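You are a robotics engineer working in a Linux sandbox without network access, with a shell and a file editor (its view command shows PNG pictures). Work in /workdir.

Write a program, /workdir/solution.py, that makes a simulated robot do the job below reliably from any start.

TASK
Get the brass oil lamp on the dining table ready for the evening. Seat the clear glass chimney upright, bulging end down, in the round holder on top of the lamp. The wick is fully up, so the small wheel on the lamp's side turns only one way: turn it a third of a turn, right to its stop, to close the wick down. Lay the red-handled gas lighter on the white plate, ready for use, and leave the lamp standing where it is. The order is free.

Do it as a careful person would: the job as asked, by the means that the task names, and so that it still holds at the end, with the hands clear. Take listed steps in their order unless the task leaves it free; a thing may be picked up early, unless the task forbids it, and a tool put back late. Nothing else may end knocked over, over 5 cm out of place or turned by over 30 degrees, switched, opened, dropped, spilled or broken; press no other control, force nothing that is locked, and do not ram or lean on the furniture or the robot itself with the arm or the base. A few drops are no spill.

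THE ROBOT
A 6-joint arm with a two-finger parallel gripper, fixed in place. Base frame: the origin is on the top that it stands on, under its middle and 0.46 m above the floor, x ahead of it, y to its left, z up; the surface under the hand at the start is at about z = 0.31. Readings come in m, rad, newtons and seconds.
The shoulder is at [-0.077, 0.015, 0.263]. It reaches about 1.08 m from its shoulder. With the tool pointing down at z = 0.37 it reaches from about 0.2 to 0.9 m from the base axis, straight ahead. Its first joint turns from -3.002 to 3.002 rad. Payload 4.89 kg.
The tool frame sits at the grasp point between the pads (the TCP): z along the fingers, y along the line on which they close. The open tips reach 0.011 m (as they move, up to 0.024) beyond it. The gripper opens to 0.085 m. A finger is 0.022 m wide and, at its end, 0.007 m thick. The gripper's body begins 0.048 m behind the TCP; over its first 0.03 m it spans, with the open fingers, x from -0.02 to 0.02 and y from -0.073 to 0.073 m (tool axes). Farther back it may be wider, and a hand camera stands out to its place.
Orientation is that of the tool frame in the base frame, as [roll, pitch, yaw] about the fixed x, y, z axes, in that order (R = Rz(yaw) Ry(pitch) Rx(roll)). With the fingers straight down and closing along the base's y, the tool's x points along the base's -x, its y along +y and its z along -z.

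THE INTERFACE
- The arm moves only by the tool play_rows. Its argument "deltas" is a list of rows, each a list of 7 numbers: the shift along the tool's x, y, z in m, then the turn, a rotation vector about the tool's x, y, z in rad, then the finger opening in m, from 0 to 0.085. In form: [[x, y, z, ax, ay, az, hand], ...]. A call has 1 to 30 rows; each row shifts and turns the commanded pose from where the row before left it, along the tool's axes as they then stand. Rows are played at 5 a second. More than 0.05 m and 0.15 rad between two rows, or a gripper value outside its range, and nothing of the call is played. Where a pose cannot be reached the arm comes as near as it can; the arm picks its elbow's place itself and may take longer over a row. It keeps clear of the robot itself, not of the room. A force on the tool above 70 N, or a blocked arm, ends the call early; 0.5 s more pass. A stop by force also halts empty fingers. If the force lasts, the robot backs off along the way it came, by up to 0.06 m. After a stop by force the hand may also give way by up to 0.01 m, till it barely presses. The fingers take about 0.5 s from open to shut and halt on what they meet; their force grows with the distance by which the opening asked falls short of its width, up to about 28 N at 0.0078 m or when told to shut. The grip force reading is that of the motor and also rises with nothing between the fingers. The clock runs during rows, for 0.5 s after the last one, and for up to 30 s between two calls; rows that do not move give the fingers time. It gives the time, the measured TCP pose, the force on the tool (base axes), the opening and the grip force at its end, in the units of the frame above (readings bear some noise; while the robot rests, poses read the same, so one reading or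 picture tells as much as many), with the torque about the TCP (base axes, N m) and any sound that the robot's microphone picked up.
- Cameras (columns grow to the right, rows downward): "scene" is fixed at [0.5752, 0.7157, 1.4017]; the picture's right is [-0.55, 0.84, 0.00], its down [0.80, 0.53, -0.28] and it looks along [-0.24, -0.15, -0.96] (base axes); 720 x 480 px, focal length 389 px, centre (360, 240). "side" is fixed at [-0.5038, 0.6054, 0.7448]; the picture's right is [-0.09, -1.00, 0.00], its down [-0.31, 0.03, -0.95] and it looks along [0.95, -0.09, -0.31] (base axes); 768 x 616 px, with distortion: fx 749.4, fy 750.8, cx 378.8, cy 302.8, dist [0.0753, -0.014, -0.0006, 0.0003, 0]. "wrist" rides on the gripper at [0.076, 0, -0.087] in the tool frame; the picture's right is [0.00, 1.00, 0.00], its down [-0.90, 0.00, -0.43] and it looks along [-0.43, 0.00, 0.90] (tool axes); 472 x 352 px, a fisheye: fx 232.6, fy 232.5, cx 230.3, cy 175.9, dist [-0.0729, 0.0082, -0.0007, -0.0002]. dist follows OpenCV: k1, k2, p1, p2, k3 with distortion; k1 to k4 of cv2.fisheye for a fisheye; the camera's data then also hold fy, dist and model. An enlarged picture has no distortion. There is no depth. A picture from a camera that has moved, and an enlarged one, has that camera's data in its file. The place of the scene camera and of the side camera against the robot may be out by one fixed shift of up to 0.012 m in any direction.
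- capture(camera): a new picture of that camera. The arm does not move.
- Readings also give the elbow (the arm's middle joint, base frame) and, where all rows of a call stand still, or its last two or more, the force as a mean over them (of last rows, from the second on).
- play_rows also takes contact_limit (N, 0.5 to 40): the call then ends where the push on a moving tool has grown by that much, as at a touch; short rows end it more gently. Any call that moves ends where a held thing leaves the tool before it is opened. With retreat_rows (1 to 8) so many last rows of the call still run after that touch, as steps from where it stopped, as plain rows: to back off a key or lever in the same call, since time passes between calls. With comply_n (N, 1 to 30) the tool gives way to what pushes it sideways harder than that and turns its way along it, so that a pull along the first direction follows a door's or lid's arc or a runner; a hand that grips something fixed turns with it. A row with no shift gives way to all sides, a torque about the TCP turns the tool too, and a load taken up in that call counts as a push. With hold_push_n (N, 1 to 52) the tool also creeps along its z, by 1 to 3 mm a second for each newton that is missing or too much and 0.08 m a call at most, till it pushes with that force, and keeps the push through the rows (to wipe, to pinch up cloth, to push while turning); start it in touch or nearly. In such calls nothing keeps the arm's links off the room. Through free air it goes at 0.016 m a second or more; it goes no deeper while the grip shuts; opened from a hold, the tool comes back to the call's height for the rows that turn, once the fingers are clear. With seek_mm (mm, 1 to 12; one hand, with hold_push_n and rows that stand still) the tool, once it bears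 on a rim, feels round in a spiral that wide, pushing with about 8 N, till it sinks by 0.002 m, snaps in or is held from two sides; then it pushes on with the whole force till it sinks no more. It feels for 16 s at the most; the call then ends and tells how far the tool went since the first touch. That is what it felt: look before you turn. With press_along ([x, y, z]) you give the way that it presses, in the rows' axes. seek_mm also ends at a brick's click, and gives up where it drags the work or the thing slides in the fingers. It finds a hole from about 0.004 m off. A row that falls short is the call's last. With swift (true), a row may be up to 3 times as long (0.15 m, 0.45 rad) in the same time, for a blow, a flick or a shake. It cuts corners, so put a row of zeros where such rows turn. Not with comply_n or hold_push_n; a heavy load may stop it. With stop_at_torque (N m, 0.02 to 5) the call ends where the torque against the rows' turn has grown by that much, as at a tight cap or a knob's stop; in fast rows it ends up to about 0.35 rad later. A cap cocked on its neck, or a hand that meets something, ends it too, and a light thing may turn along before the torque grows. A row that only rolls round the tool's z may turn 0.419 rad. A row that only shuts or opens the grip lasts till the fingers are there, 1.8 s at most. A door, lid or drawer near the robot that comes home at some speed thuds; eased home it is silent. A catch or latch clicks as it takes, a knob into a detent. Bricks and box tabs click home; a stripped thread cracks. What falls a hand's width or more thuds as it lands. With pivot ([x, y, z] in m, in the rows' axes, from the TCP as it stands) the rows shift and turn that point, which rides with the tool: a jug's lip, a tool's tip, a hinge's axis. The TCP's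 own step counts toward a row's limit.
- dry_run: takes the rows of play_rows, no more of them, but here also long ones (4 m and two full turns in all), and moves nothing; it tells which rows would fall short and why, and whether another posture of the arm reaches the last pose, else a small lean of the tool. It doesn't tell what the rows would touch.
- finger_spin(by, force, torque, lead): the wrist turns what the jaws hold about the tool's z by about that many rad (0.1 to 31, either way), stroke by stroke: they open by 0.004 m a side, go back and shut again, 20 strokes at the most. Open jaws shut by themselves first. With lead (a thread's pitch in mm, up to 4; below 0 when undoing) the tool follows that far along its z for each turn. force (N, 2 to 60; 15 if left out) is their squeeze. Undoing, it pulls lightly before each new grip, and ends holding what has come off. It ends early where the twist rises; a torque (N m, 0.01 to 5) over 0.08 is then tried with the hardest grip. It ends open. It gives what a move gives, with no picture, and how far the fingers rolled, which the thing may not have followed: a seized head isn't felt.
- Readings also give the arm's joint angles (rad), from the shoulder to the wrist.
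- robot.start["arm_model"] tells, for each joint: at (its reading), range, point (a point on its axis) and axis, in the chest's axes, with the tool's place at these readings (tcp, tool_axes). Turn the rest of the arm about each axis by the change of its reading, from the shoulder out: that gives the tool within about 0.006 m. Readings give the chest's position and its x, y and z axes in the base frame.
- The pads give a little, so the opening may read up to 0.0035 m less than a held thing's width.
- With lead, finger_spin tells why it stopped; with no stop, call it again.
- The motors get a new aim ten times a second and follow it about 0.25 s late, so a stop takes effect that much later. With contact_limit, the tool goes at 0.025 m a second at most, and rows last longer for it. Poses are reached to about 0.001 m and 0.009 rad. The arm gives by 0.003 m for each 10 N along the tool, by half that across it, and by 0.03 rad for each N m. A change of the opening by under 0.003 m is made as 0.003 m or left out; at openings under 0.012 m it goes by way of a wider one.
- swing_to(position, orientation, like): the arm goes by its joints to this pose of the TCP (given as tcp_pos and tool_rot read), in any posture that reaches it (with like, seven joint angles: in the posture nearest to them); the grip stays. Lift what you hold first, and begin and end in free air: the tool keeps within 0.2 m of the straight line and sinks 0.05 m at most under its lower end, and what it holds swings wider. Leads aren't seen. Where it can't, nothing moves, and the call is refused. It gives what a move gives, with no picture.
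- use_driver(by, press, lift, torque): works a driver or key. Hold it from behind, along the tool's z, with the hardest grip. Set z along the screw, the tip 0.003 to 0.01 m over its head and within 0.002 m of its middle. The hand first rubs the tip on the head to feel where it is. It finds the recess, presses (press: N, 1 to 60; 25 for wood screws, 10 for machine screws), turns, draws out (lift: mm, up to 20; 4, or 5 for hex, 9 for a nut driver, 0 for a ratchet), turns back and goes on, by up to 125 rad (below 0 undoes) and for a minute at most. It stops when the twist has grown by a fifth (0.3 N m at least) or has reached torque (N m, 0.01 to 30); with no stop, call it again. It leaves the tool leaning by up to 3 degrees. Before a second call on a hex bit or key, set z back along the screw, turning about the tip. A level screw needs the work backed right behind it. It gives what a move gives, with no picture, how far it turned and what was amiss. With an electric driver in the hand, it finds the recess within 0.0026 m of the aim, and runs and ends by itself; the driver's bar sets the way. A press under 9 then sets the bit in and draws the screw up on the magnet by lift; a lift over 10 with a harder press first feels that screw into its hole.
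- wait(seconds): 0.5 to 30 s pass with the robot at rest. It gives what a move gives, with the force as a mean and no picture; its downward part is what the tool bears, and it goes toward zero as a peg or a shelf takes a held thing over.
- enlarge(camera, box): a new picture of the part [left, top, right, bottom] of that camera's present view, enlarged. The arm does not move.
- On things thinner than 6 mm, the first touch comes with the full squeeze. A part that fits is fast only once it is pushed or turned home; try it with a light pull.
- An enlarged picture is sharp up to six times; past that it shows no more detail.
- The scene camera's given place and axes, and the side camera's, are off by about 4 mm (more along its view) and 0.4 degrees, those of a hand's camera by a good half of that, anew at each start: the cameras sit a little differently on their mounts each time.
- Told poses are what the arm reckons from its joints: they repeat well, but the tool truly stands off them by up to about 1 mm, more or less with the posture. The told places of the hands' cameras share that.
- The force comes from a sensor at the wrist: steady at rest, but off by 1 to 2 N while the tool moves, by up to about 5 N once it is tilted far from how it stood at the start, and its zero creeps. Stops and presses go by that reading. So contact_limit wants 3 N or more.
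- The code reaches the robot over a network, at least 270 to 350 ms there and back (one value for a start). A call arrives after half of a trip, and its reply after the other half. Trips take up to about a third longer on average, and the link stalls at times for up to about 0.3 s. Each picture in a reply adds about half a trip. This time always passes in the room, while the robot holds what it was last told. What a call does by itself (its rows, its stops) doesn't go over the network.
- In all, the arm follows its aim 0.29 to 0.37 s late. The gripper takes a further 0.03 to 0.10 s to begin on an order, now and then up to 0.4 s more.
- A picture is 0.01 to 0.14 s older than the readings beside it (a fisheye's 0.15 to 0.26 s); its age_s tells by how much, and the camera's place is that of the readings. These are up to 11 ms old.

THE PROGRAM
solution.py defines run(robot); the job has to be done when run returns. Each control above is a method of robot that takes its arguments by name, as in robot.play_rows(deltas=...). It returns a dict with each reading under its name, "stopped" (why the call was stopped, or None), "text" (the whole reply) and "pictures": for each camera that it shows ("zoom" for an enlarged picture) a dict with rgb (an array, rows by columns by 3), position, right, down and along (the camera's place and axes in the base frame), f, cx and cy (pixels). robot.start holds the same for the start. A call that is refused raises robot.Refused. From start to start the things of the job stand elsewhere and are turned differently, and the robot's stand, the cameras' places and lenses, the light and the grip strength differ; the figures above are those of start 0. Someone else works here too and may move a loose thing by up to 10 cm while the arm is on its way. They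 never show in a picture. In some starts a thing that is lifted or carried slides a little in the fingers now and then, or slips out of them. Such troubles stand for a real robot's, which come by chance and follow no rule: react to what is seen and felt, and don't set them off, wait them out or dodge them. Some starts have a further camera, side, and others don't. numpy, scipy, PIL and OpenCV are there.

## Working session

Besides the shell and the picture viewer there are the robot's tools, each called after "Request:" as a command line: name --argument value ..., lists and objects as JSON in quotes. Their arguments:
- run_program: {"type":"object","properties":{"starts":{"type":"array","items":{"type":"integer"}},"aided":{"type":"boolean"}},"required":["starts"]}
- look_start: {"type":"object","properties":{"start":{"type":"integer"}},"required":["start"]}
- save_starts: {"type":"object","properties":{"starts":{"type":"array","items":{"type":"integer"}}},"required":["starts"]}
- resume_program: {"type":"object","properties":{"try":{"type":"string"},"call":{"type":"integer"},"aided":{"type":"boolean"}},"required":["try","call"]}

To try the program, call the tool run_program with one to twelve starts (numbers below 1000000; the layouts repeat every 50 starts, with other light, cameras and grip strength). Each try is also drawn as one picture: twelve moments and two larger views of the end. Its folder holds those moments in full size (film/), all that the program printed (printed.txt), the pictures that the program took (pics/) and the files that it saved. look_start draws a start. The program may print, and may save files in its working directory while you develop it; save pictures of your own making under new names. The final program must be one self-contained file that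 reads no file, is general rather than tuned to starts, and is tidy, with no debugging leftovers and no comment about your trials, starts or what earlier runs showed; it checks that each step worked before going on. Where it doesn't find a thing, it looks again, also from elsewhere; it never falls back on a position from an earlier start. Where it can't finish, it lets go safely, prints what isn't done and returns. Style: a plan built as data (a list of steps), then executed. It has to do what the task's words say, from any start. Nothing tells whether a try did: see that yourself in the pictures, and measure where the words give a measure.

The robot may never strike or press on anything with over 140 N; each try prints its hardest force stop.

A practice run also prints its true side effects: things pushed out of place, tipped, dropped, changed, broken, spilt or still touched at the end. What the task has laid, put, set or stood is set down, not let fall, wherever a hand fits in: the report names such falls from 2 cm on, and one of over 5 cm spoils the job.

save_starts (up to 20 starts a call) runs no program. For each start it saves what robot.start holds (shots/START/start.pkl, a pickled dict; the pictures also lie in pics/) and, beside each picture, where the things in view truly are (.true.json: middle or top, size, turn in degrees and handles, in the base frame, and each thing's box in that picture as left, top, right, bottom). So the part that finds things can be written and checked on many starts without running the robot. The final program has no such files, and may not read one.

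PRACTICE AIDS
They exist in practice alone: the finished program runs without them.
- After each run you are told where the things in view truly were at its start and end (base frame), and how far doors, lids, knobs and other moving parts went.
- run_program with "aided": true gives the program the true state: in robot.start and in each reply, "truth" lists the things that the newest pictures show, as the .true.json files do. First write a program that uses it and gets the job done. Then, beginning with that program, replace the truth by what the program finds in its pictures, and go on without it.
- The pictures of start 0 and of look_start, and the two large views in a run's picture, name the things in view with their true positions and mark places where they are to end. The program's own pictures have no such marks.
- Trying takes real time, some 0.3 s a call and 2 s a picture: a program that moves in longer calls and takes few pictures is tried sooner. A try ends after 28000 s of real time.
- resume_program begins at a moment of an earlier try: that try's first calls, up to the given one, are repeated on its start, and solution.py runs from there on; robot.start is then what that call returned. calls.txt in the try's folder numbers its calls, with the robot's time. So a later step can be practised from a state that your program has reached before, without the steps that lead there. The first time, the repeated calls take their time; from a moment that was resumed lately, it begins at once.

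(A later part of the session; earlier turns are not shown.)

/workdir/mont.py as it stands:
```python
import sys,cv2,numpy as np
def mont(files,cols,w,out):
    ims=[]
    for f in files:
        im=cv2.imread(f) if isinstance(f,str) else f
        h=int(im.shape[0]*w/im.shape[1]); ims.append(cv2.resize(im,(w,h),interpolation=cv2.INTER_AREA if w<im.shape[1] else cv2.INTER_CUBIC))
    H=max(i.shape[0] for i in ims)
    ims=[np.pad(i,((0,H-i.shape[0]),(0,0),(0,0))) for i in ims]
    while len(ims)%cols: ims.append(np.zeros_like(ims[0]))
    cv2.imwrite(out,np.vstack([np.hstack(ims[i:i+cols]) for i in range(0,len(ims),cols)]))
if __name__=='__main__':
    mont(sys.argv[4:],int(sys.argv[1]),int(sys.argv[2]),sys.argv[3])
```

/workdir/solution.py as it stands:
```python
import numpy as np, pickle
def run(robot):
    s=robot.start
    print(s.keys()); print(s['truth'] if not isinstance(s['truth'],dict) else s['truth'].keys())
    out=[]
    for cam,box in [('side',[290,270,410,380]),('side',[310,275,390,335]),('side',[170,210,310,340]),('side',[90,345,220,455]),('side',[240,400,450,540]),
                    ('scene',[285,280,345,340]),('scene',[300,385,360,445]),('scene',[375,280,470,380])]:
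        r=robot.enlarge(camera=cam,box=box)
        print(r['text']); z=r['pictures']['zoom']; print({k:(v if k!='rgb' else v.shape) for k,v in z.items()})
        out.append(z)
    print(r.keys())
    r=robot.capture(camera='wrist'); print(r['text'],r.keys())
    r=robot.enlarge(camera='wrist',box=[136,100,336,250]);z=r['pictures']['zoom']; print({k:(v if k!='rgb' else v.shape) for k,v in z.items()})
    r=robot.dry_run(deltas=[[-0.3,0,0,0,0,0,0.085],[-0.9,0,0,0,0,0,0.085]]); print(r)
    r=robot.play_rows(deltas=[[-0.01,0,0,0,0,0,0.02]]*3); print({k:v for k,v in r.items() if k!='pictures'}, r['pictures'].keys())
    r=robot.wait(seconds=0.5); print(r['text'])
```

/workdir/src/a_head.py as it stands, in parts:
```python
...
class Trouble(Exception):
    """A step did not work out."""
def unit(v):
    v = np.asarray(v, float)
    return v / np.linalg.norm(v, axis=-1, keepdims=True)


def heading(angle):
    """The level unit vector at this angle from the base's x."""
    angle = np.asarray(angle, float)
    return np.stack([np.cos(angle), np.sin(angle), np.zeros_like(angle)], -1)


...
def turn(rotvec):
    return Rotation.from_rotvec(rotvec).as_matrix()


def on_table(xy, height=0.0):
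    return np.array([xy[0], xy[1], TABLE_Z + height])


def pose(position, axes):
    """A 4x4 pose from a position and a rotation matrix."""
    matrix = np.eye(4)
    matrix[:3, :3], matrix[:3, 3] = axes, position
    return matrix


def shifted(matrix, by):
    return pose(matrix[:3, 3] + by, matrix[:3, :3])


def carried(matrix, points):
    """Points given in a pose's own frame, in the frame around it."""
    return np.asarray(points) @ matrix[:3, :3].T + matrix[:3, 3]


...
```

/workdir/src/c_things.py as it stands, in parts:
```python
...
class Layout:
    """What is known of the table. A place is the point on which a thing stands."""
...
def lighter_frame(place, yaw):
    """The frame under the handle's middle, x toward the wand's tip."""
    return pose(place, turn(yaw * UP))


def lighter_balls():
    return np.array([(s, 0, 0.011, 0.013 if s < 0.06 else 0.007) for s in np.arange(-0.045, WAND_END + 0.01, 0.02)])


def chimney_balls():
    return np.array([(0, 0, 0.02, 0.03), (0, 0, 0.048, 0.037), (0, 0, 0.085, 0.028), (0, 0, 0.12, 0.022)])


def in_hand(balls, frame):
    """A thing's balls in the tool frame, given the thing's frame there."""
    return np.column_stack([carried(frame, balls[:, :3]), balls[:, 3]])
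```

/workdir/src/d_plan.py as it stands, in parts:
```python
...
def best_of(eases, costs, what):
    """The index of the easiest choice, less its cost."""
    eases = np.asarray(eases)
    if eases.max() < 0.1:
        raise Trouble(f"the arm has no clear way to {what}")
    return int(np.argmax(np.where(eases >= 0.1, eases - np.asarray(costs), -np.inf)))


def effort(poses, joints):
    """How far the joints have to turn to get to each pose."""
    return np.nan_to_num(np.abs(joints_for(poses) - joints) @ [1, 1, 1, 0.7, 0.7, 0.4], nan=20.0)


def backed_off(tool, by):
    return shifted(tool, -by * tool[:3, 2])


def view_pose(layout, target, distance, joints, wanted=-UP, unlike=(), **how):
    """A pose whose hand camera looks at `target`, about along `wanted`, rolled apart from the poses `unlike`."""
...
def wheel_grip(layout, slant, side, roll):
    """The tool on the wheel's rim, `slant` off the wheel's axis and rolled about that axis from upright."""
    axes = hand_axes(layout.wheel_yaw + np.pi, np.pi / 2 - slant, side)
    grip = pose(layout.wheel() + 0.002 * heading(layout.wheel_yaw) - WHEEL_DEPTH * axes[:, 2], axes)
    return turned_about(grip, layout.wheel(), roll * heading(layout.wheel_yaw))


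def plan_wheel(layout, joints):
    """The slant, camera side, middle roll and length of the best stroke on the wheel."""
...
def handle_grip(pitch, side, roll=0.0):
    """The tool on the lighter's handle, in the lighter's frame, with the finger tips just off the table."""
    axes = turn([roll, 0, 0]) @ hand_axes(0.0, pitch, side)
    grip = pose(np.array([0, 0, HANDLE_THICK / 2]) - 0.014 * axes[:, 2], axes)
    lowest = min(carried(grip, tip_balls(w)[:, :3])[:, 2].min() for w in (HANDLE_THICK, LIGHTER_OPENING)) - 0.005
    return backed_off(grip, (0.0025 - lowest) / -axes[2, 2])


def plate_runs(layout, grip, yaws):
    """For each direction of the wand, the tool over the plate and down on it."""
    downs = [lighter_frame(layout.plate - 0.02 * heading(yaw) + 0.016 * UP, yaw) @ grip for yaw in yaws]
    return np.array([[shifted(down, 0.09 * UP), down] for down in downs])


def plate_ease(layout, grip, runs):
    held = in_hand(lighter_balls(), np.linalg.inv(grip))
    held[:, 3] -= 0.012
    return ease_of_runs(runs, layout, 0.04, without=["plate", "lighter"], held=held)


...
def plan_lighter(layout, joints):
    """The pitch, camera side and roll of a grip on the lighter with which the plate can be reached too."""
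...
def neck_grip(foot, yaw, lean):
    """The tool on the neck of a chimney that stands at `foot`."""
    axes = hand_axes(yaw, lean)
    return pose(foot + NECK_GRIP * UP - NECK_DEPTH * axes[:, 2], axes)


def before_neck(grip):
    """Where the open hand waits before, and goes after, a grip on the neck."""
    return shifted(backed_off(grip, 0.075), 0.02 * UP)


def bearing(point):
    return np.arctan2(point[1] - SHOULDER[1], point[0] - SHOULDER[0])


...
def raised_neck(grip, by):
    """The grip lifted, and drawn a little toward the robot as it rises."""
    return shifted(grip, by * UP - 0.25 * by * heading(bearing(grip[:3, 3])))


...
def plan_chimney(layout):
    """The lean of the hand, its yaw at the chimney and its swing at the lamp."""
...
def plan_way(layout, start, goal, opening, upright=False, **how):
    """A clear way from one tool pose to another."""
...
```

```bash
cd /workdir; cat > src/e_robot.py <<'E'
# ---------------------------------------------------------------- cameras and the robot's controls

class View:
    """A picture with its camera's data."""

    def __init__(self, data):
        self.rgb = np.asarray(data["rgb"])
        self.position = np.array(data["position"], float)
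        self.axes = np.column_stack([data["right"], data["down"], data["along"]]).astype(float)
        self.focal = np.array([data["f"], data.get("fy", data["f"])])
        self.centre = np.array([data["cx"], data["cy"]])
        self.fisheye = np.array(data["dist"]) if data.get("model") == "fisheye" else None
        self.size = np.array(self.rgb.shape[1::-1])

    def pixels(self, points):
        local = (np.asarray(points) - self.position) @ self.axes
        if self.fisheye is None:
            return self.centre + self.focal * local[..., :2] / np.maximum(local[..., 2:], 1e-3)
        off_axis = np.maximum(np.linalg.norm(local[..., :2], axis=-1, keepdims=True), 1e-9)
        angle = np.arctan2(off_axis, local[..., 2:])
        bent = angle * np.polyval([*self.fisheye[::-1], 1], angle**2)
        return self.centre + self.focal * bent * local[..., :2] / off_axis

    def box_around(self, points):
        """The box of this picture's shape that holds the points, kept inside the picture."""
        pixels = self.pixels(points).reshape(-1, 2)
        low, high = np.clip(pixels.min(0), 0, self.size), np.clip(pixels.max(0), 0, self.size)
        shape = self.size / self.size[1] if self.fisheye is None else np.ones(2)
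        half = shape * np.clip(((high - low) / shape).max(), self.size[1] / 6, self.size[1] - 2) / 2
        middle = np.clip((low + high) / 2, half, self.size - half)
        return [int(round(v)) for v in (*(middle - half), *(middle + half))]


class Arm:
    """The robot's controls, in terms of tool poses in the base frame."""

    def __init__(self, robot):
        self.robot = robot
        self.opening = OPEN
        self.note(robot.start)
        self.scene = View(robot.start["pictures"]["scene"])
        self.wrist = View(robot.start["pictures"]["wrist"])
        self.wrist_mount = np.linalg.inv(self.tool) @ pose(self.wrist.position, self.wrist.axes)

    def note(self, reply):
        self.tool = pose(reply["tcp_pos"], Rotation.from_euler("xyz", reply["tool_rot"]).as_matrix())
        self.joints = np.delete(reply["joint angles"], 2)
        self.width = reply["grip_width"]
        self.force = np.array(reply.get("mean force", reply["ft_force"]))
        self.torque = np.array(reply["torque"])
        self.stopped = reply["stopped"]

    def rows_along(self, poses, step, twist):
        """Rows that lead through the poses, none longer than `step` m or `twist` rad."""
        poses = np.array([self.tool, *poses])
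        turns = Rotation.from_matrix(poses[:-1, :3, :3].transpose(0, 2, 1) @ poses[1:, :3, :3]).as_rotvec()
        shifts = np.diff(poses[:, :3, 3], axis=0)
        lengths = np.maximum(np.linalg.norm(shifts, axis=1) / step, np.linalg.norm(turns, axis=1) / twist) + 1e-9
        marks = np.concatenate([[0], np.cumsum(lengths)])
        pace = [0.3, 0.7] + [1.0] * max(int(np.ceil(marks[-1])) - 2, 0) + [0.7, 0.3] if marks[-1] > 1 else [1.0]
        rows, last = [], self.tool
        for mark in np.cumsum(pace) / np.sum(pace) * marks[-1]:
            i = min(np.searchsorted(marks, mark) - 1, len(lengths) - 1)
            part = (mark - marks[i]) / lengths[i]
            here = pose(poses[i, :3, 3] + part * shifts[i], poses[i, :3, :3] @ turn(part * turns[i]))
            change = np.linalg.inv(last) @ here
            rows.append([*change[:3, 3], *Rotation.from_matrix(change[:3, :3]).as_rotvec(), self.opening])
            last = here
        return rows

    def play(self, rows, **options):
        """Plays the rows, up to a stop."""
        for first in range(0, len(rows), 30):
            deltas = [[float(v) for v in row] for row in rows[first:first + 30]]
            self.note(self.robot.play_rows(deltas=deltas, **options))
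            if self.stopped:
                break

    def feel(self, poses, step=0.003, twist=0.02, **options):
        """Moves along the poses; tells whether something ended the move early."""
        self.play(self.rows_along(poses, step, twist), **options)
        return bool(self.stopped)

    def follow(self, poses, step=0.035, twist=0.11, **options):
        """Moves along the poses, to their end."""
        self.feel(poses, step, twist, **options)
        if self.stopped:
            raise Trouble(f"the arm was stopped: {self.stopped}")
        miss = np.linalg.norm(self.tool[:3, 3] - poses[-1][:3, 3])
        if miss > 0.01:
            raise Trouble("the arm fell short of its aim")
        if miss > 0.0012:
            self.feel(poses[-1:], **options)

    def fingers(self, opening):
        self.opening = opening
        self.play([[0, 0, 0, 0, 0, 0, opening]] * 3)

    def rest(self, seconds=0.6):
        """Stands still and reads the mean force."""
        self.note(self.robot.wait(seconds=seconds))

    def capture(self, camera):
        return View(self.robot.capture(camera=camera)["pictures"][camera])

    def enlarge(self, camera, points):
        """An enlarged picture of the points."""
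        view = self.scene
        if camera == "wrist":
            view = self.wrist
            placed = self.tool @ self.wrist_mount
            view.position, view.axes = placed[:3, 3], placed[:3, :3]
        return View(self.robot.enlarge(camera=camera, box=view.box_around(points))["pictures"]["zoom"])


def ball_points(centre, radius):
    """Points on a ball, to frame it in a picture."""
    directions = [d for d in itertools.product((-1, 0, 1), repeat=3) if any(d)]
    return centre + radius * unit(directions)


E
cat > exp1.py <<'E'
def run(robot):
    arm=Arm(robot)
    t={x['name']:x for x in robot.start['truth']}
    l=t['gas lighter']; ly=np.radians(l['yaw']); g=t['oil lamp gallery']['top']; w=t['wick wheel']
    a=90 if g[1]>0 else -45
    L=Layout((heading(np.radians(a))[:2],0.243),on_table(g),np.arctan2(-w['axis'][1],-w['axis'][0]),on_table(t['lamp chimney']['centre']),on_table(l['centre'])-0.07*heading(ly),ly,on_table(t['side plate']['centre']))
    orig=arm.note
    def note(r):
        orig(r); arm.reply=r
    arm.note=note
    def tr(n): return [x for x in arm.reply['truth'] if x['name']==n]
    def say(s):
        w=tr('wick wheel'); g=tr('oil lamp gallery')
        print(s,'t',arm.reply['clock'],'F',arm.force,'T',arm.torque,'w',arm.width,arm.reply['finger_force'],'stop',arm.stopped,'wheel',w and w[0]['now'],g and (g[0]['top'],g[0]['yaw']))
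    def go(goal,**how): arm.follow(plan_way(L,arm.tool,goal,arm.opening,**how))
    arm.enlarge('scene',ball_points(L.lamp+0.07*UP,0.1)); arm.enlarge('scene',ball_points(L.chimney+0.09*UP,0.1))
    seen=[]
    for wanted in (-UP,-UP,unit(-UP-0.8*heading(L.wheel_yaw))):
        p=view_pose(L,L.lamp+0.1*UP,0.21,arm.joints,wanted,seen); seen.append(p); go(p); say('view')
        arm.enlarge('wrist',ball_points(L.lamp+0.09*UP,0.085))
    slant,side,roll,stroke=plan_wheel(L,arm.joints)
    print('wheel plan',slant,side,roll,stroke)
    G=lambda r:wheel_grip(L,slant,side,r)
    arm.fingers(WHEEL_OPENING)
    go(backed_off(G(roll),0.05),without=['wheel']); arm.enlarge('wrist',ball_points(L.lamp+0.09*UP,0.085))
    arm.follow([G(roll)],step=0.015); say('at wheel'); arm.capture('wrist')
    for k in range(3):
        arm.follow([G(r) for r in np.linspace(roll,roll-stroke/2,4)]) if k==0 else arm.follow([G(r) for r in np.linspace(roll+stroke/2,roll-stroke/2,7)])
        arm.rest(); say('before grip')
        arm.fingers(0.0); arm.rest(); say('grip')
        for r in np.linspace(roll-stroke/2,roll+stroke/2,9 if k==2 else 3)[1:]:
            arm.feel([G(r-0.01),G(r)],twist=0.04); say('  turn %.0f'%np.degrees(r)); print('     about axis %.3f'%(arm.torque@heading(L.wheel_yaw)))
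            if k==2 and abs(arm.torque@heading(L.wheel_yaw))>0.4: break
        arm.enlarge('side',ball_points(L.lamp,0.1)) if 0 else robot.enlarge(camera='side',box=View(robot.start['pictures']['side']).box_around(ball_points(L.lamp+0.08*UP,0.09)))
        arm.fingers(WHEEL_OPENING); say('open')
    arm.follow([G(roll)]); arm.follow([backed_off(G(roll),0.05)]); arm.fingers(OPEN)
    go(seen[0]); arm.enlarge('wrist',ball_points(L.lamp+0.09*UP,0.085)); say('after')
    # lighter
    pitch,side,roll=plan_lighter(L,arm.joints); print('lighter plan',pitch,side,roll)
    grip=lighter_frame(L.lighter,L.lighter_yaw)@handle_grip(pitch,side,roll)
    go(backed_off(grip,0.07)); arm.capture('wrist'); arm.enlarge('wrist',ball_points(L.lighter+0.02*heading(ly),0.09))
    arm.fingers(LIGHTER_OPENING); arm.follow([grip],step=0.015); say('at lighter'); arm.fingers(0.0); say('grip')
    arm.follow([shifted(grip,0.04*UP)],step=0.015); arm.rest(); say('lifted'); arm.capture('wrist'); print(tr('gas lighter'))
    H=handle_grip(pitch,side); runs=plate_runs(L,H,WAND_YAWS); k=best_of(plate_ease(L,H,runs),0.1*effort(runs[:,0],arm.joints),'plate')
    held=in_hand(lighter_balls(),np.linalg.inv(H)); L.lighter=None
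    go(runs[k][0],held=held); arm.rest(); say('over plate'); arm.capture('wrist'); arm.enlarge('wrist',ball_points(L.plate,0.12))
    arm.follow([shifted(runs[k][1],0.015*UP)],step=0.015)
    arm.feel([shifted(runs[k][1],-0.015*UP)],step=0.002,contact_limit=3); arm.rest(); say('touch'); print(arm.tool[:3,3]-runs[k][1][:3,3],arm.reply['text'],tr('gas lighter'))
    sv=View(robot.start['pictures']['side']); robot.enlarge(camera='side',box=sv.box_around(ball_points(L.plate,0.13)))
    arm.fingers(0.04); say('released'); print(tr('gas lighter')); arm.follow([backed_off(arm.tool,0.07)],step=0.02); arm.fingers(OPEN); arm.capture('wrist')
    robot.enlarge(camera='side',box=sv.box_around(ball_points(L.plate,0.13)))
    # chimney
    lean,yaw,swing=plan_chimney(L); grip=neck_grip(L.chimney,yaw,lean)
    go(before_neck(grip)); arm.capture('wrist'); arm.enlarge('wrist',ball_points(L.chimney+0.11*UP,0.09)); say('before chimney')
    arm.follow([backed_off(grip,0.045),grip],step=0.015); say('at chimney'); arm.enlarge('wrist',ball_points(L.chimney+0.13*UP,0.07))
    arm.fingers(0.0); say('grip'); print(tr('lamp chimney'))
    arm.follow([shifted(grip,0.01*UP),raised_neck(grip,0.14)],step=0.02); arm.rest(); say('lifted'); print(tr('lamp chimney'))
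    C=np.linalg.inv(grip)@pose(L.chimney,np.eye(3)); L.chimney=None
    arm.capture('wrist'); arm.enlarge('wrist',ball_points(carried(arm.tool@C,[0,0,0.13]),0.07))
    seat=L.lamp+HOLDER_FLOOR*UP; down=neck_grip(seat,bearing(seat)+swing,lean)
    go(shifted(down,0.045*UP),upright=True,held=in_hand(chimney_balls(),C)); arm.rest(); say('over lamp'); print(tr('lamp chimney'))
    arm.enlarge('wrist',ball_points(carried(arm.tool@C,[0,0,0.13]),0.07)); arm.enlarge('wrist',ball_points(L.lamp+0.1*UP,0.085)); arm.enlarge('scene',ball_points(L.lamp+0.15*UP,0.13))
    arm.follow([shifted(down,0.02*UP)],step=0.01)
    arm.feel([shifted(down,-0.006*UP)],step=0.002,contact_limit=3); arm.rest(); say('touch'); print(arm.tool[:3,3]-down[:3,3],arm.reply['text'],tr('lamp chimney'))
    arm.fingers(OPEN); say('released'); print(tr('lamp chimney'))
    arm.follow([backed_off(down,0.045),before_neck(down)],step=0.02); arm.enlarge('wrist',ball_points(seat+0.1*UP,0.1)); say('end'); print(tr('lamp chimney'))
    robot.enlarge(camera='side',box=sv.box_around(ball_points(seat+0.05*UP,0.15)))
E
cat src/[a-e]_*.py exp1.py > solution.py
```

```text
(no output)
```

Request:
run_program --starts '[0]' --aided true

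```text
start 0: the program ran to its end; ended at 176 s after 94 calls; force stops 0; side effects: none; picture: runs/005_start0/film.png
truly, at the start (base frame, m): lamp chimney middle [0.728, 0.732, 0.4], turned -122.0 degrees; oil lamp gallery top [0.556, 0.567, 0.404], turned -134.0 degrees; wick wheel middle [0.513, 0.522, 0.408], turned to 120.0 degrees (shut 0.0, open 120.0); gas lighter middle [0.425, 0.82, 0.324], turned 0.0 degrees; side plate middle [0.204, 0.578, 0.322], turned -21.0 degrees
truly, at the end (base frame, m): lamp chimney middle [0.555, 0.567, 0.495], turned -131.0 degrees; oil lamp gallery top [0.556, 0.567, 0.404], turned -134.0 degrees; wick wheel middle [0.512, 0.522, 0.408], turned to 0.0 degrees (shut 0.0, open 120.0); gas lighter middle [0.23, 0.534, 0.338], turned -60.0 degrees; side plate middle [0.204, 0.578, 0.322], turned -21.0 degrees; oil lamp middle [0.556, 0.567, 0.363], turned -134.0 degrees; lighter trigger middle [0.211, 0.57, 0.358], slid to -0.0 (shut 0.0, open 0.006)
truly, parts that move: wick wheel turns from 0 (shut) to 120 (open) degrees: 120 at the start, -0 to 120 on the way, 0 at the end; lighter trigger slides from 0 (shut) to 6 (open) mm: -0 at the start, -0 to -0 on the way, -0 at the end
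top None wheel 0.0 ([0.556, 0.567, 0.404], -134.0)
[{'name': 'gas lighter', 'centre': [0.23, 0.534, 0.338], 'size': [0.25, 0.022, 0.028], 'yaw': -60.0, 'tilt': 4, 'foot_top_z': [0.321, 0.355]}]
before chimney t 146.9 F [-1.9  3.5  2.2] T [-0.47  0.01 -0.37] w 0.0852 0.0 stop None wheel 0.0 ([0.556, 0.567, 0.404], -134.0)
at chimney t 150.4 F [-1.5  3.6  1.8] T [-0.45  0.02 -0.34] w 0.0852 0.1 stop None wheel 0.0 ([0.556, 0.567, 0.404], -134.0)
grip t 152.8 F [-1.81  3.44  1.71] T [-0.43  0.02 -0.35] w 0.0408 27.6 stop None wheel 0.0 ([0.556, 0.567, 0.404], -134.0)
[{'name': 'lamp chimney', 'centre': [0.729, 0.732, 0.4], 'size': [0.072, 0.072, 0.18], 'yaw': -122.0, 'tilt': 0, 'foot_top_z': [0.31, 0.49]}]
lifted t 157.2 F [-1.79  3.23  0.75] T [-0.34 -0.02 -0.37] w 0.0408 27.7 stop None wheel 0.0 ([0.556, 0.567, 0.404], -134.0)
[{'name': 'lamp chimney', 'centre': [0.704, 0.707, 0.54], 'size': [0.072, 0.072, 0.18], 'yaw': -122.0, 'tilt': 0, 'foot_top_z': [0.449, 0.63]}]
over lamp t 162.1 F [-1.92  3.59  1.25] T [-0.39  0.02 -0.42] w 0.0408 27.4 stop None wheel 0.0 ([0.556, 0.567, 0.404], -134.0)
[{'name': 'lamp chimney', 'centre': [0.555, 0.567, 0.54], 'size': [0.072, 0.072, 0.18], 'yaw': -131.0, 'tilt': 1, 'foot_top_z': [0.449, 0.63]}]
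touch t 170.4 F [-1.69  3.74  2.13] T [-0.42  0.   -0.39] w 0.0408 27.6 stop None wheel 0.0 ([0.556, 0.567, 0.404], -134.0)
[-0.00066634  0.00039711  0.0013    ] clock: 170.4
tcp_pos: [0.5538, 0.5653, 0.5548]
tool_rot: [-3.141, -1.047, 0.939]
ft_force: [-1.7, 3.9, 2.2]
mean force: [-1.69, 3.74, 2.13]
torque: [-0.42, 0.0, -0.39]
grip_width: 0.0408
finger_force: 27.6
joint angles: [0.569, 0.215, 0.0, 1.581, 2.812, 1.253, 2.95]
elbow: [0.132, 0.055, 0.678]
chest position: [0.0001, -0.0001, 0.2628]
chest axes: [[1.0, 0.0, 0.0], [0.0, 1.0, 0.0], [0.0, 0.0, 1.0]] [{'name': 'lamp chimney', 'centre': [0.555, 0.567, 0.495], 'size': [0.072, 0.072, 0.18], 'yaw': -131.0, 'tilt': 0, 'foot_top_z': [0.405, 0.586]}]
released t 172.3 F [-1.83  3.66  1.97] T [-0.42  0.02 -0.41] w 0.0852 0.1 stop None wheel 0.0 ([0.556, 0.567, 0.404], -134.0)
[{'name': 'lamp chimney', 'centre': [0.555, 0.567, 0.495], 'size': [0.072, 0.072, 0.18], 'yaw': -131.0, 'tilt': 0, 'foot_top_z': [0.405, 0.585]}]
end t 174.7 F [-1.7  3.6  1.8] T [-0.42  0.05 -0.42] w 0.0852 0.1 stop None wheel 0.0 ([0.556, 0.567, 0.404], -134.0)
[{'name': 'lamp chimney', 'centre': [0.555, 0.567, 0.495], 'size': [0.072, 0.072, 0.18], 'yaw': -131.0, 'tilt': 0, 'foot_top_z': [0.405, 0.585]}]
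```

```bash
cd /workdir; sed -E 's/ wheel ([-0-9.]+) .*/ wheel \1/' runs/005_start0/printed.txt | grep -vE "^(tcp|tool_rot|ft_|mean|torque|grip_w|finger_f|joint|elbow|chest)" | tr '\n' '~' | sed 's/~ *about axis/ ax/g' | tr '~' '\n' | cut -c1-170 | head -48; ls runs/005_start0/pics/*.png | xargs -n1 basename | tr '\n' ' '; python3 mont.py 4 440 m.png $(ls runs/005_start0/pics/*.png | sed -n 6,17p)
```

```text
view t 6.1 F [-0.3  1.4  0.3] T [-0.2  -0.03  0.  ] w 0.0852 0.0 stop None wheel 120.0
view t 16.7 F [-0.5  0.3  0.8] T [-0.01 -0.06  0.01] w 0.0852 0.0 stop None wheel 120.0
view t 22.6 F [-0.5  0.7  1.1] T [-0.12 -0.04 -0.03] w 0.0852 0.1 stop None wheel 120.0
wheel plan 1.3962634015954636 -1 0.0 0.8028514559173916
at wheel t 30.0 F [-0.5  0.4  0.7] T [-0.09 -0.07  0.01] w 0.0384 0.1 stop None wheel 120.0
before grip t 34.1 F [-0.06  0.65 -0.1 ] T [-0.1   0.02  0.02] w 0.0384 0.0 stop None wheel 120.0
grip t 37.5 F [-0.9   1.05  0.59] T [-0.09  0.04  0.05] w 0.0216 27.5 stop None wheel 118.9
  turn 0 t 41.0 F [-0.8  0.7  0.7] T [-0.05 -0.05 -0.01] w 0.0216 27.3 stop None wheel 96.2 ax 0.071
  turn 23 t 44.6 F [-0.8  0.7  4.7] T [ 0.02 -0.11  0.02] w 0.0216 27.4 stop None wheel 73.1 ax 0.065
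open t 46.8 F [-1.07  0.51  1.95] T [-0.02 -0.06  0.01] w 0.0384 0.0 stop None wheel 73.0
before grip t 51.2 F [0.15 0.78 0.27] T [-0.11  0.08  0.05] w 0.0384 0.0 stop None wheel 73.0
grip t 54.4 F [-0.1   1.05  0.6 ] T [-0.16  0.01  0.03] w 0.0216 27.7 stop None wheel 73.0
  turn 0 t 57.9 F [-1.1  1.2  3.5] T [-0.1   0.01 -0.01] w 0.0216 27.9 stop None wheel 49.9 ax 0.063
  turn 23 t 61.4 F [-1.2  0.8  6.6] T [-0.02 -0.09 -0.06] w 0.0216 27.6 stop None wheel 26.6 ax 0.078
open t 64.1 F [-0.83  0.61  1.66] T [-0.02 -0.04 -0.01] w 0.0384 0.0 stop None wheel 26.7
before grip t 69.7 F [-0.36  0.87  0.06] T [-0.12  0.01  0.  ] w 0.0384 0.1 stop None wheel 26.7
grip t 72.8 F [-0.44  0.13  0.13] T [-0.13  0.    0.01] w 0.0216 27.9 stop None wheel 25.6
  turn -17 t 74.8 F [-0.1  0.   0.3] T [-0.09  0.03  0.  ] w 0.0216 28.0 stop None wheel 19.5 ax 0.041
  turn -12 t 76.8 F [ 0.2  0.4 -1.2] T [-0.16  0.04 -0.03] w 0.0216 27.6 stop None wheel 14.4 ax 0.083
  turn -6 t 78.7 F [ 0.3 -0.8  0.3] T [-0.06 -0.02 -0.07] w 0.0216 27.7 stop None wheel 8.2 ax 0.056
  turn 0 t 80.6 F [-1.5 -0.2  0.6] T [-0.09 -0.05  0.01] w 0.0216 27.8 stop None wheel 2.6 ax 0.099
  turn 6 t 83.5 F [-1.   0.3  0. ] T [0.06 0.06 0.04] w 0.0216 27.7 stop None wheel -0.0 ax -0.085
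  turn 12 t 86.3 F [-2.1 -2.   2.4] T [0.04 0.07 0.01] w 0.0216 27.6 stop None wheel -0.0 ax -0.078
  turn 17 t 88.2 F [-0.1 -0.2  1.4] T [ 0.12  0.05 -0.06] w 0.0216 27.4 stop None wheel -0.0 ax -0.119
  turn 23 t 90.2 F [ 0.  -0.2  0.8] T [-0.01 -0.01 -0.13] w 0.0216 27.6 stop None wheel -0.0 ax 0.014
open t 92.5 F [-1.03  0.55  1.37] T [-0.07 -0.11  0.01] w 0.0384 0.1 stop None wheel 0.0
after t 104.1 F [-0.1  1.   0.3] T [-0.17  0.    0.  ] w 0.0852 0.0 stop None wheel 0.0
lighter plan 0.6981317007977318 -1 0.0
at lighter t 115.0 F [-1.8  1.8  1.7] T [-0.2  -0.05 -0.15] w 0.0463 0.1 stop None wheel 0.0
grip t 116.9 F [-1.87  1.64  2.25] T [-0.19  0.   -0.12] w 0.0221 28.4 stop None wheel 0.0
lifted t 120.3 F [-1.64  1.73  1.29] T [-0.18  0.   -0.17] w 0.0221 27.4 stop None wheel 0.0
[{'name': 'gas lighter', 'centre': [0.425, 0.819, 0.363], 'size': [0.25, 0.022, 0.028], 'yaw': 0.0, 'tilt': 0, 'foot_top_z': [0.349, 0.378]}]
over plate t 126.0 F [-1.62 -0.17  0.36] T [ 0.12 -0.12  0.14] w 0.0221 27.6 stop None wheel 0.0
touch t 133.7 F [-1.25 -0.58  1.13] T [ 0.15 -0.12  0.14] w 0.0221 28.0 stop None wheel 0.0
[3.67331072e-04 4.54083832e-06 9.46719204e-04] clock: 133.7
released t 136.0 F [-1.61 -0.23  1.05] T [ 0.17 -0.13  0.15] w 0.0401 0.1 stop None wheel 0.0
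[{'name': 'gas lighter', 'centre': [0.23, 0.534, 0.338], 'size': [0.25, 0.022, 0.028], 'yaw': -60.0, 'tilt': 4, 'foot_top_z': [0.321, 0.355]}]
before chimney t 146.9 F [-1.9  3.5  2.2] T [-0.47  0.01 -0.37] w 0.0852 0.0 stop None wheel 0.0
at chimney t 150.4 F [-1.5  3.6  1.8] T [-0.45  0.02 -0.34] w 0.0852 0.1 stop None wheel 0.0
grip t 152.8 F [-1.81  3.44  1.71] T [-0.43  0.02 -0.35] w 0.0408 27.6 stop None wheel 0.0
[{'name': 'lamp chimney', 'centre': [0.729, 0.732, 0.4], 'size': [0.072, 0.072, 0.18], 'yaw': -122.0, 'tilt': 0, 'foot_top_z': [0.31, 0.49]}]
lifted t 157.2 F [-1.79  3.23  0.75] T [-0.34 -0.02 -0.37] w 0.0408 27.7 stop None wheel 0.0
[{'name': 'lamp chimney', 'centre': [0.704, 0.707, 0.54], 'size': [0.072, 0.072, 0.18], 'yaw': -122.0, 'tilt': 0, 'foot_top_z': [0.449, 0.63]}]
over lamp t 162.1 F [-1.92  3.59  1.25] T [-0.39  0.02 -0.42] w 0.0408 27.4 stop None wheel 0.0
[{'name': 'lamp chimney', 'centre': [0.555, 0.567, 0.54], 'size': [0.072, 0.072, 0.18], 'yaw': -131.0, 'tilt': 1, 'foot_top_z': [0.449, 0.63]}]
touch t 170.4 F [-1.69  3.74  2.13] T [-0.42  0.   -0.39] w 0.0408 27.6 stop None wheel 0.0
[-0.00066634  0.00039711  0.0013    ] clock: 170.4
released t 172.3 F [-1.83  3.66  1.97] T [-0.42  0.02 -0.41] w 0.0852 0.1 stop None wheel 0.0
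000_scene.png 000_side.png 000_wrist.png 001_zoom.png 002_zoom.png 005_zoom.png 009_zoom.png 012_zoom.png 015_zoom.png 018_wrist.png 027_zoom.png 038_zoom.png 057_zoom.png 066_zoom.png 068_wrist.png 070_zoom.png 077_wrist.png 081_wrist.png 082_zoom.png 087_zoom.png 092_wrist.png 093_zoom.png 095_wrist.png 096_zoom.png 099_zoom.png 104_wrist.png 105_zoom.png 108_zoom.png 109_zoom.png 110_zoom.png 118_zoom.png 119_zoom.png 
```

View /workdir/m.png

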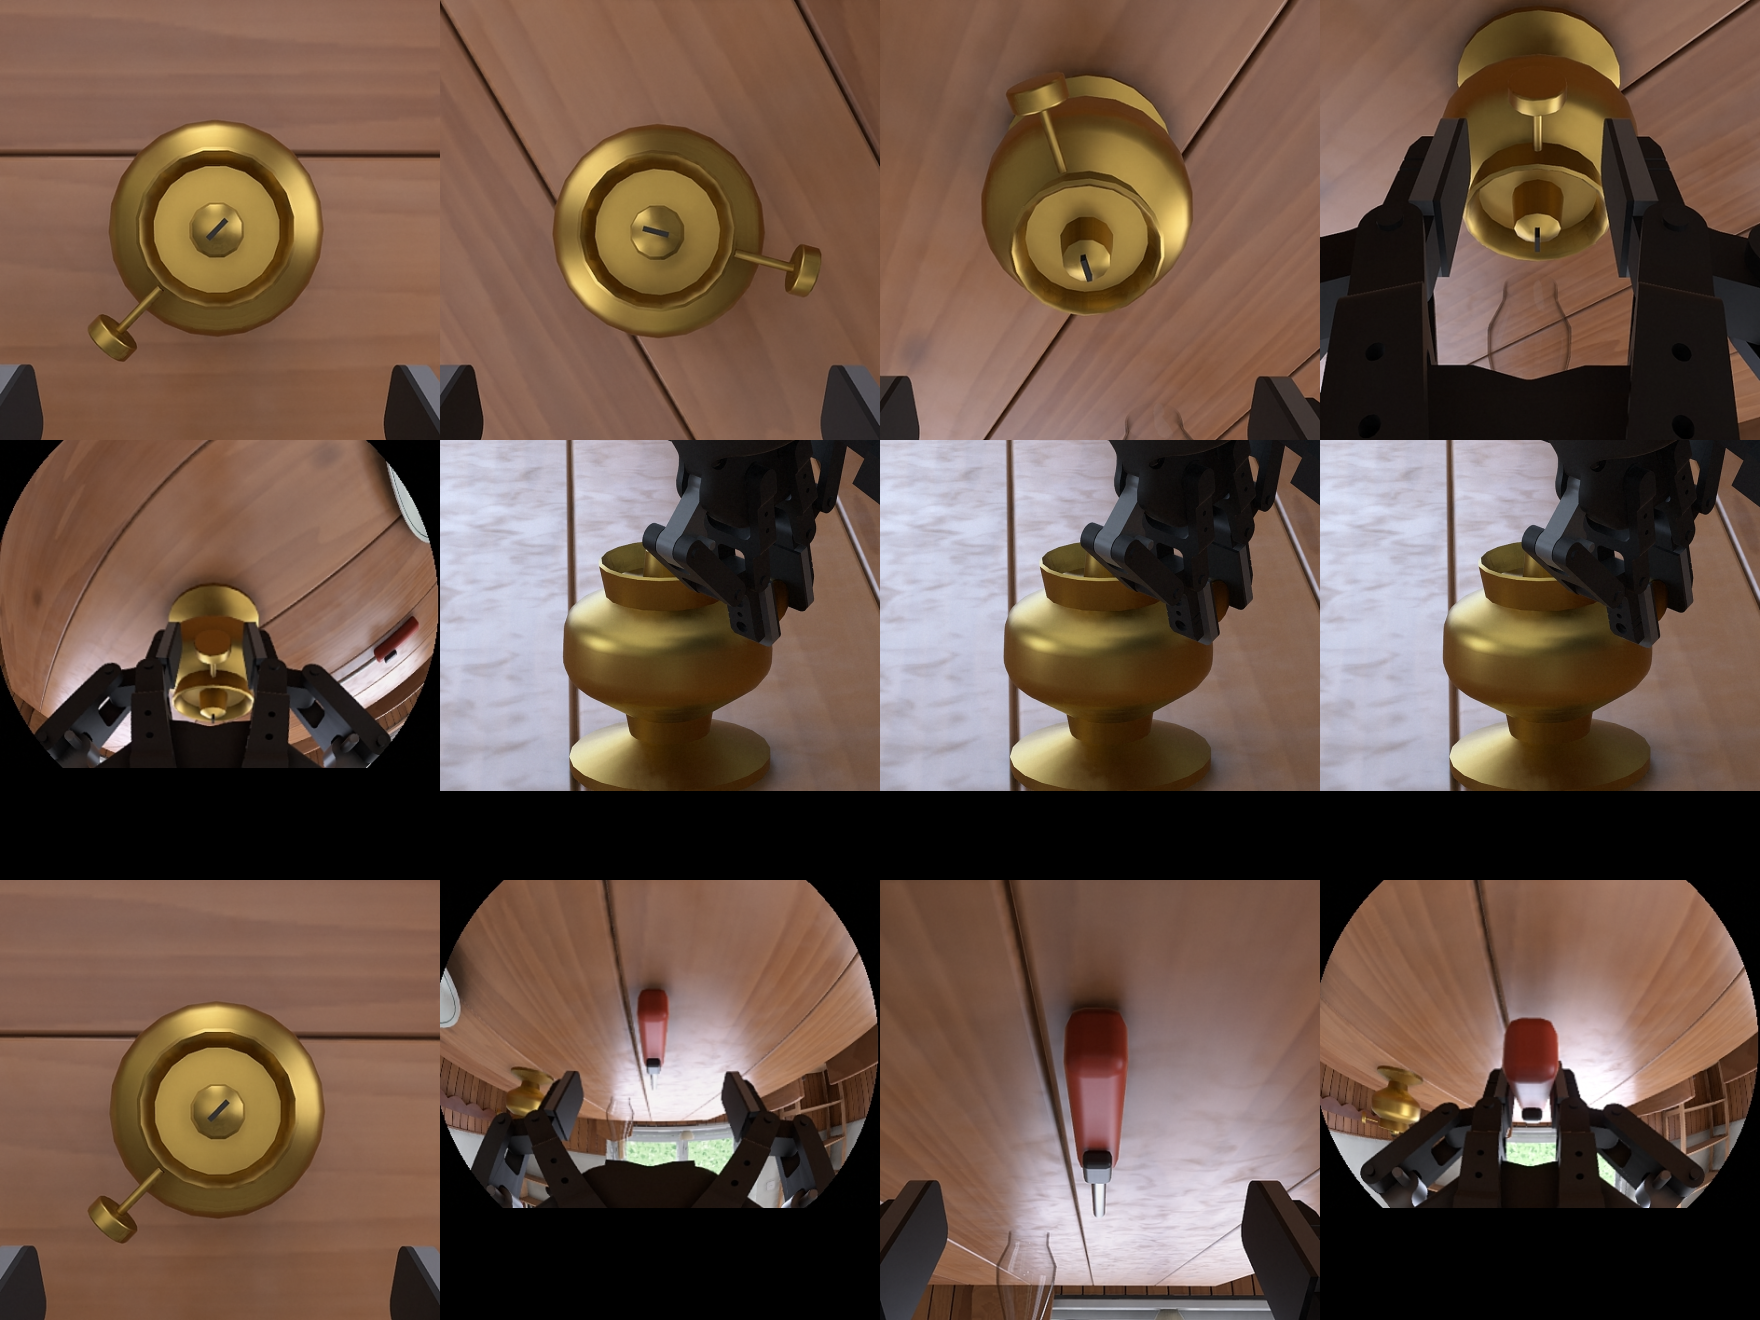

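```bash
cd /workdir; python3 mont.py 4 440 m.png runs/005_start0/pics/{081_wrist,082_zoom,093_zoom,096_zoom,099_zoom,104_wrist,105_zoom,108_zoom,109_zoom,110_zoom,118_zoom,119_zoom}.png
```

```text
(no output)
```

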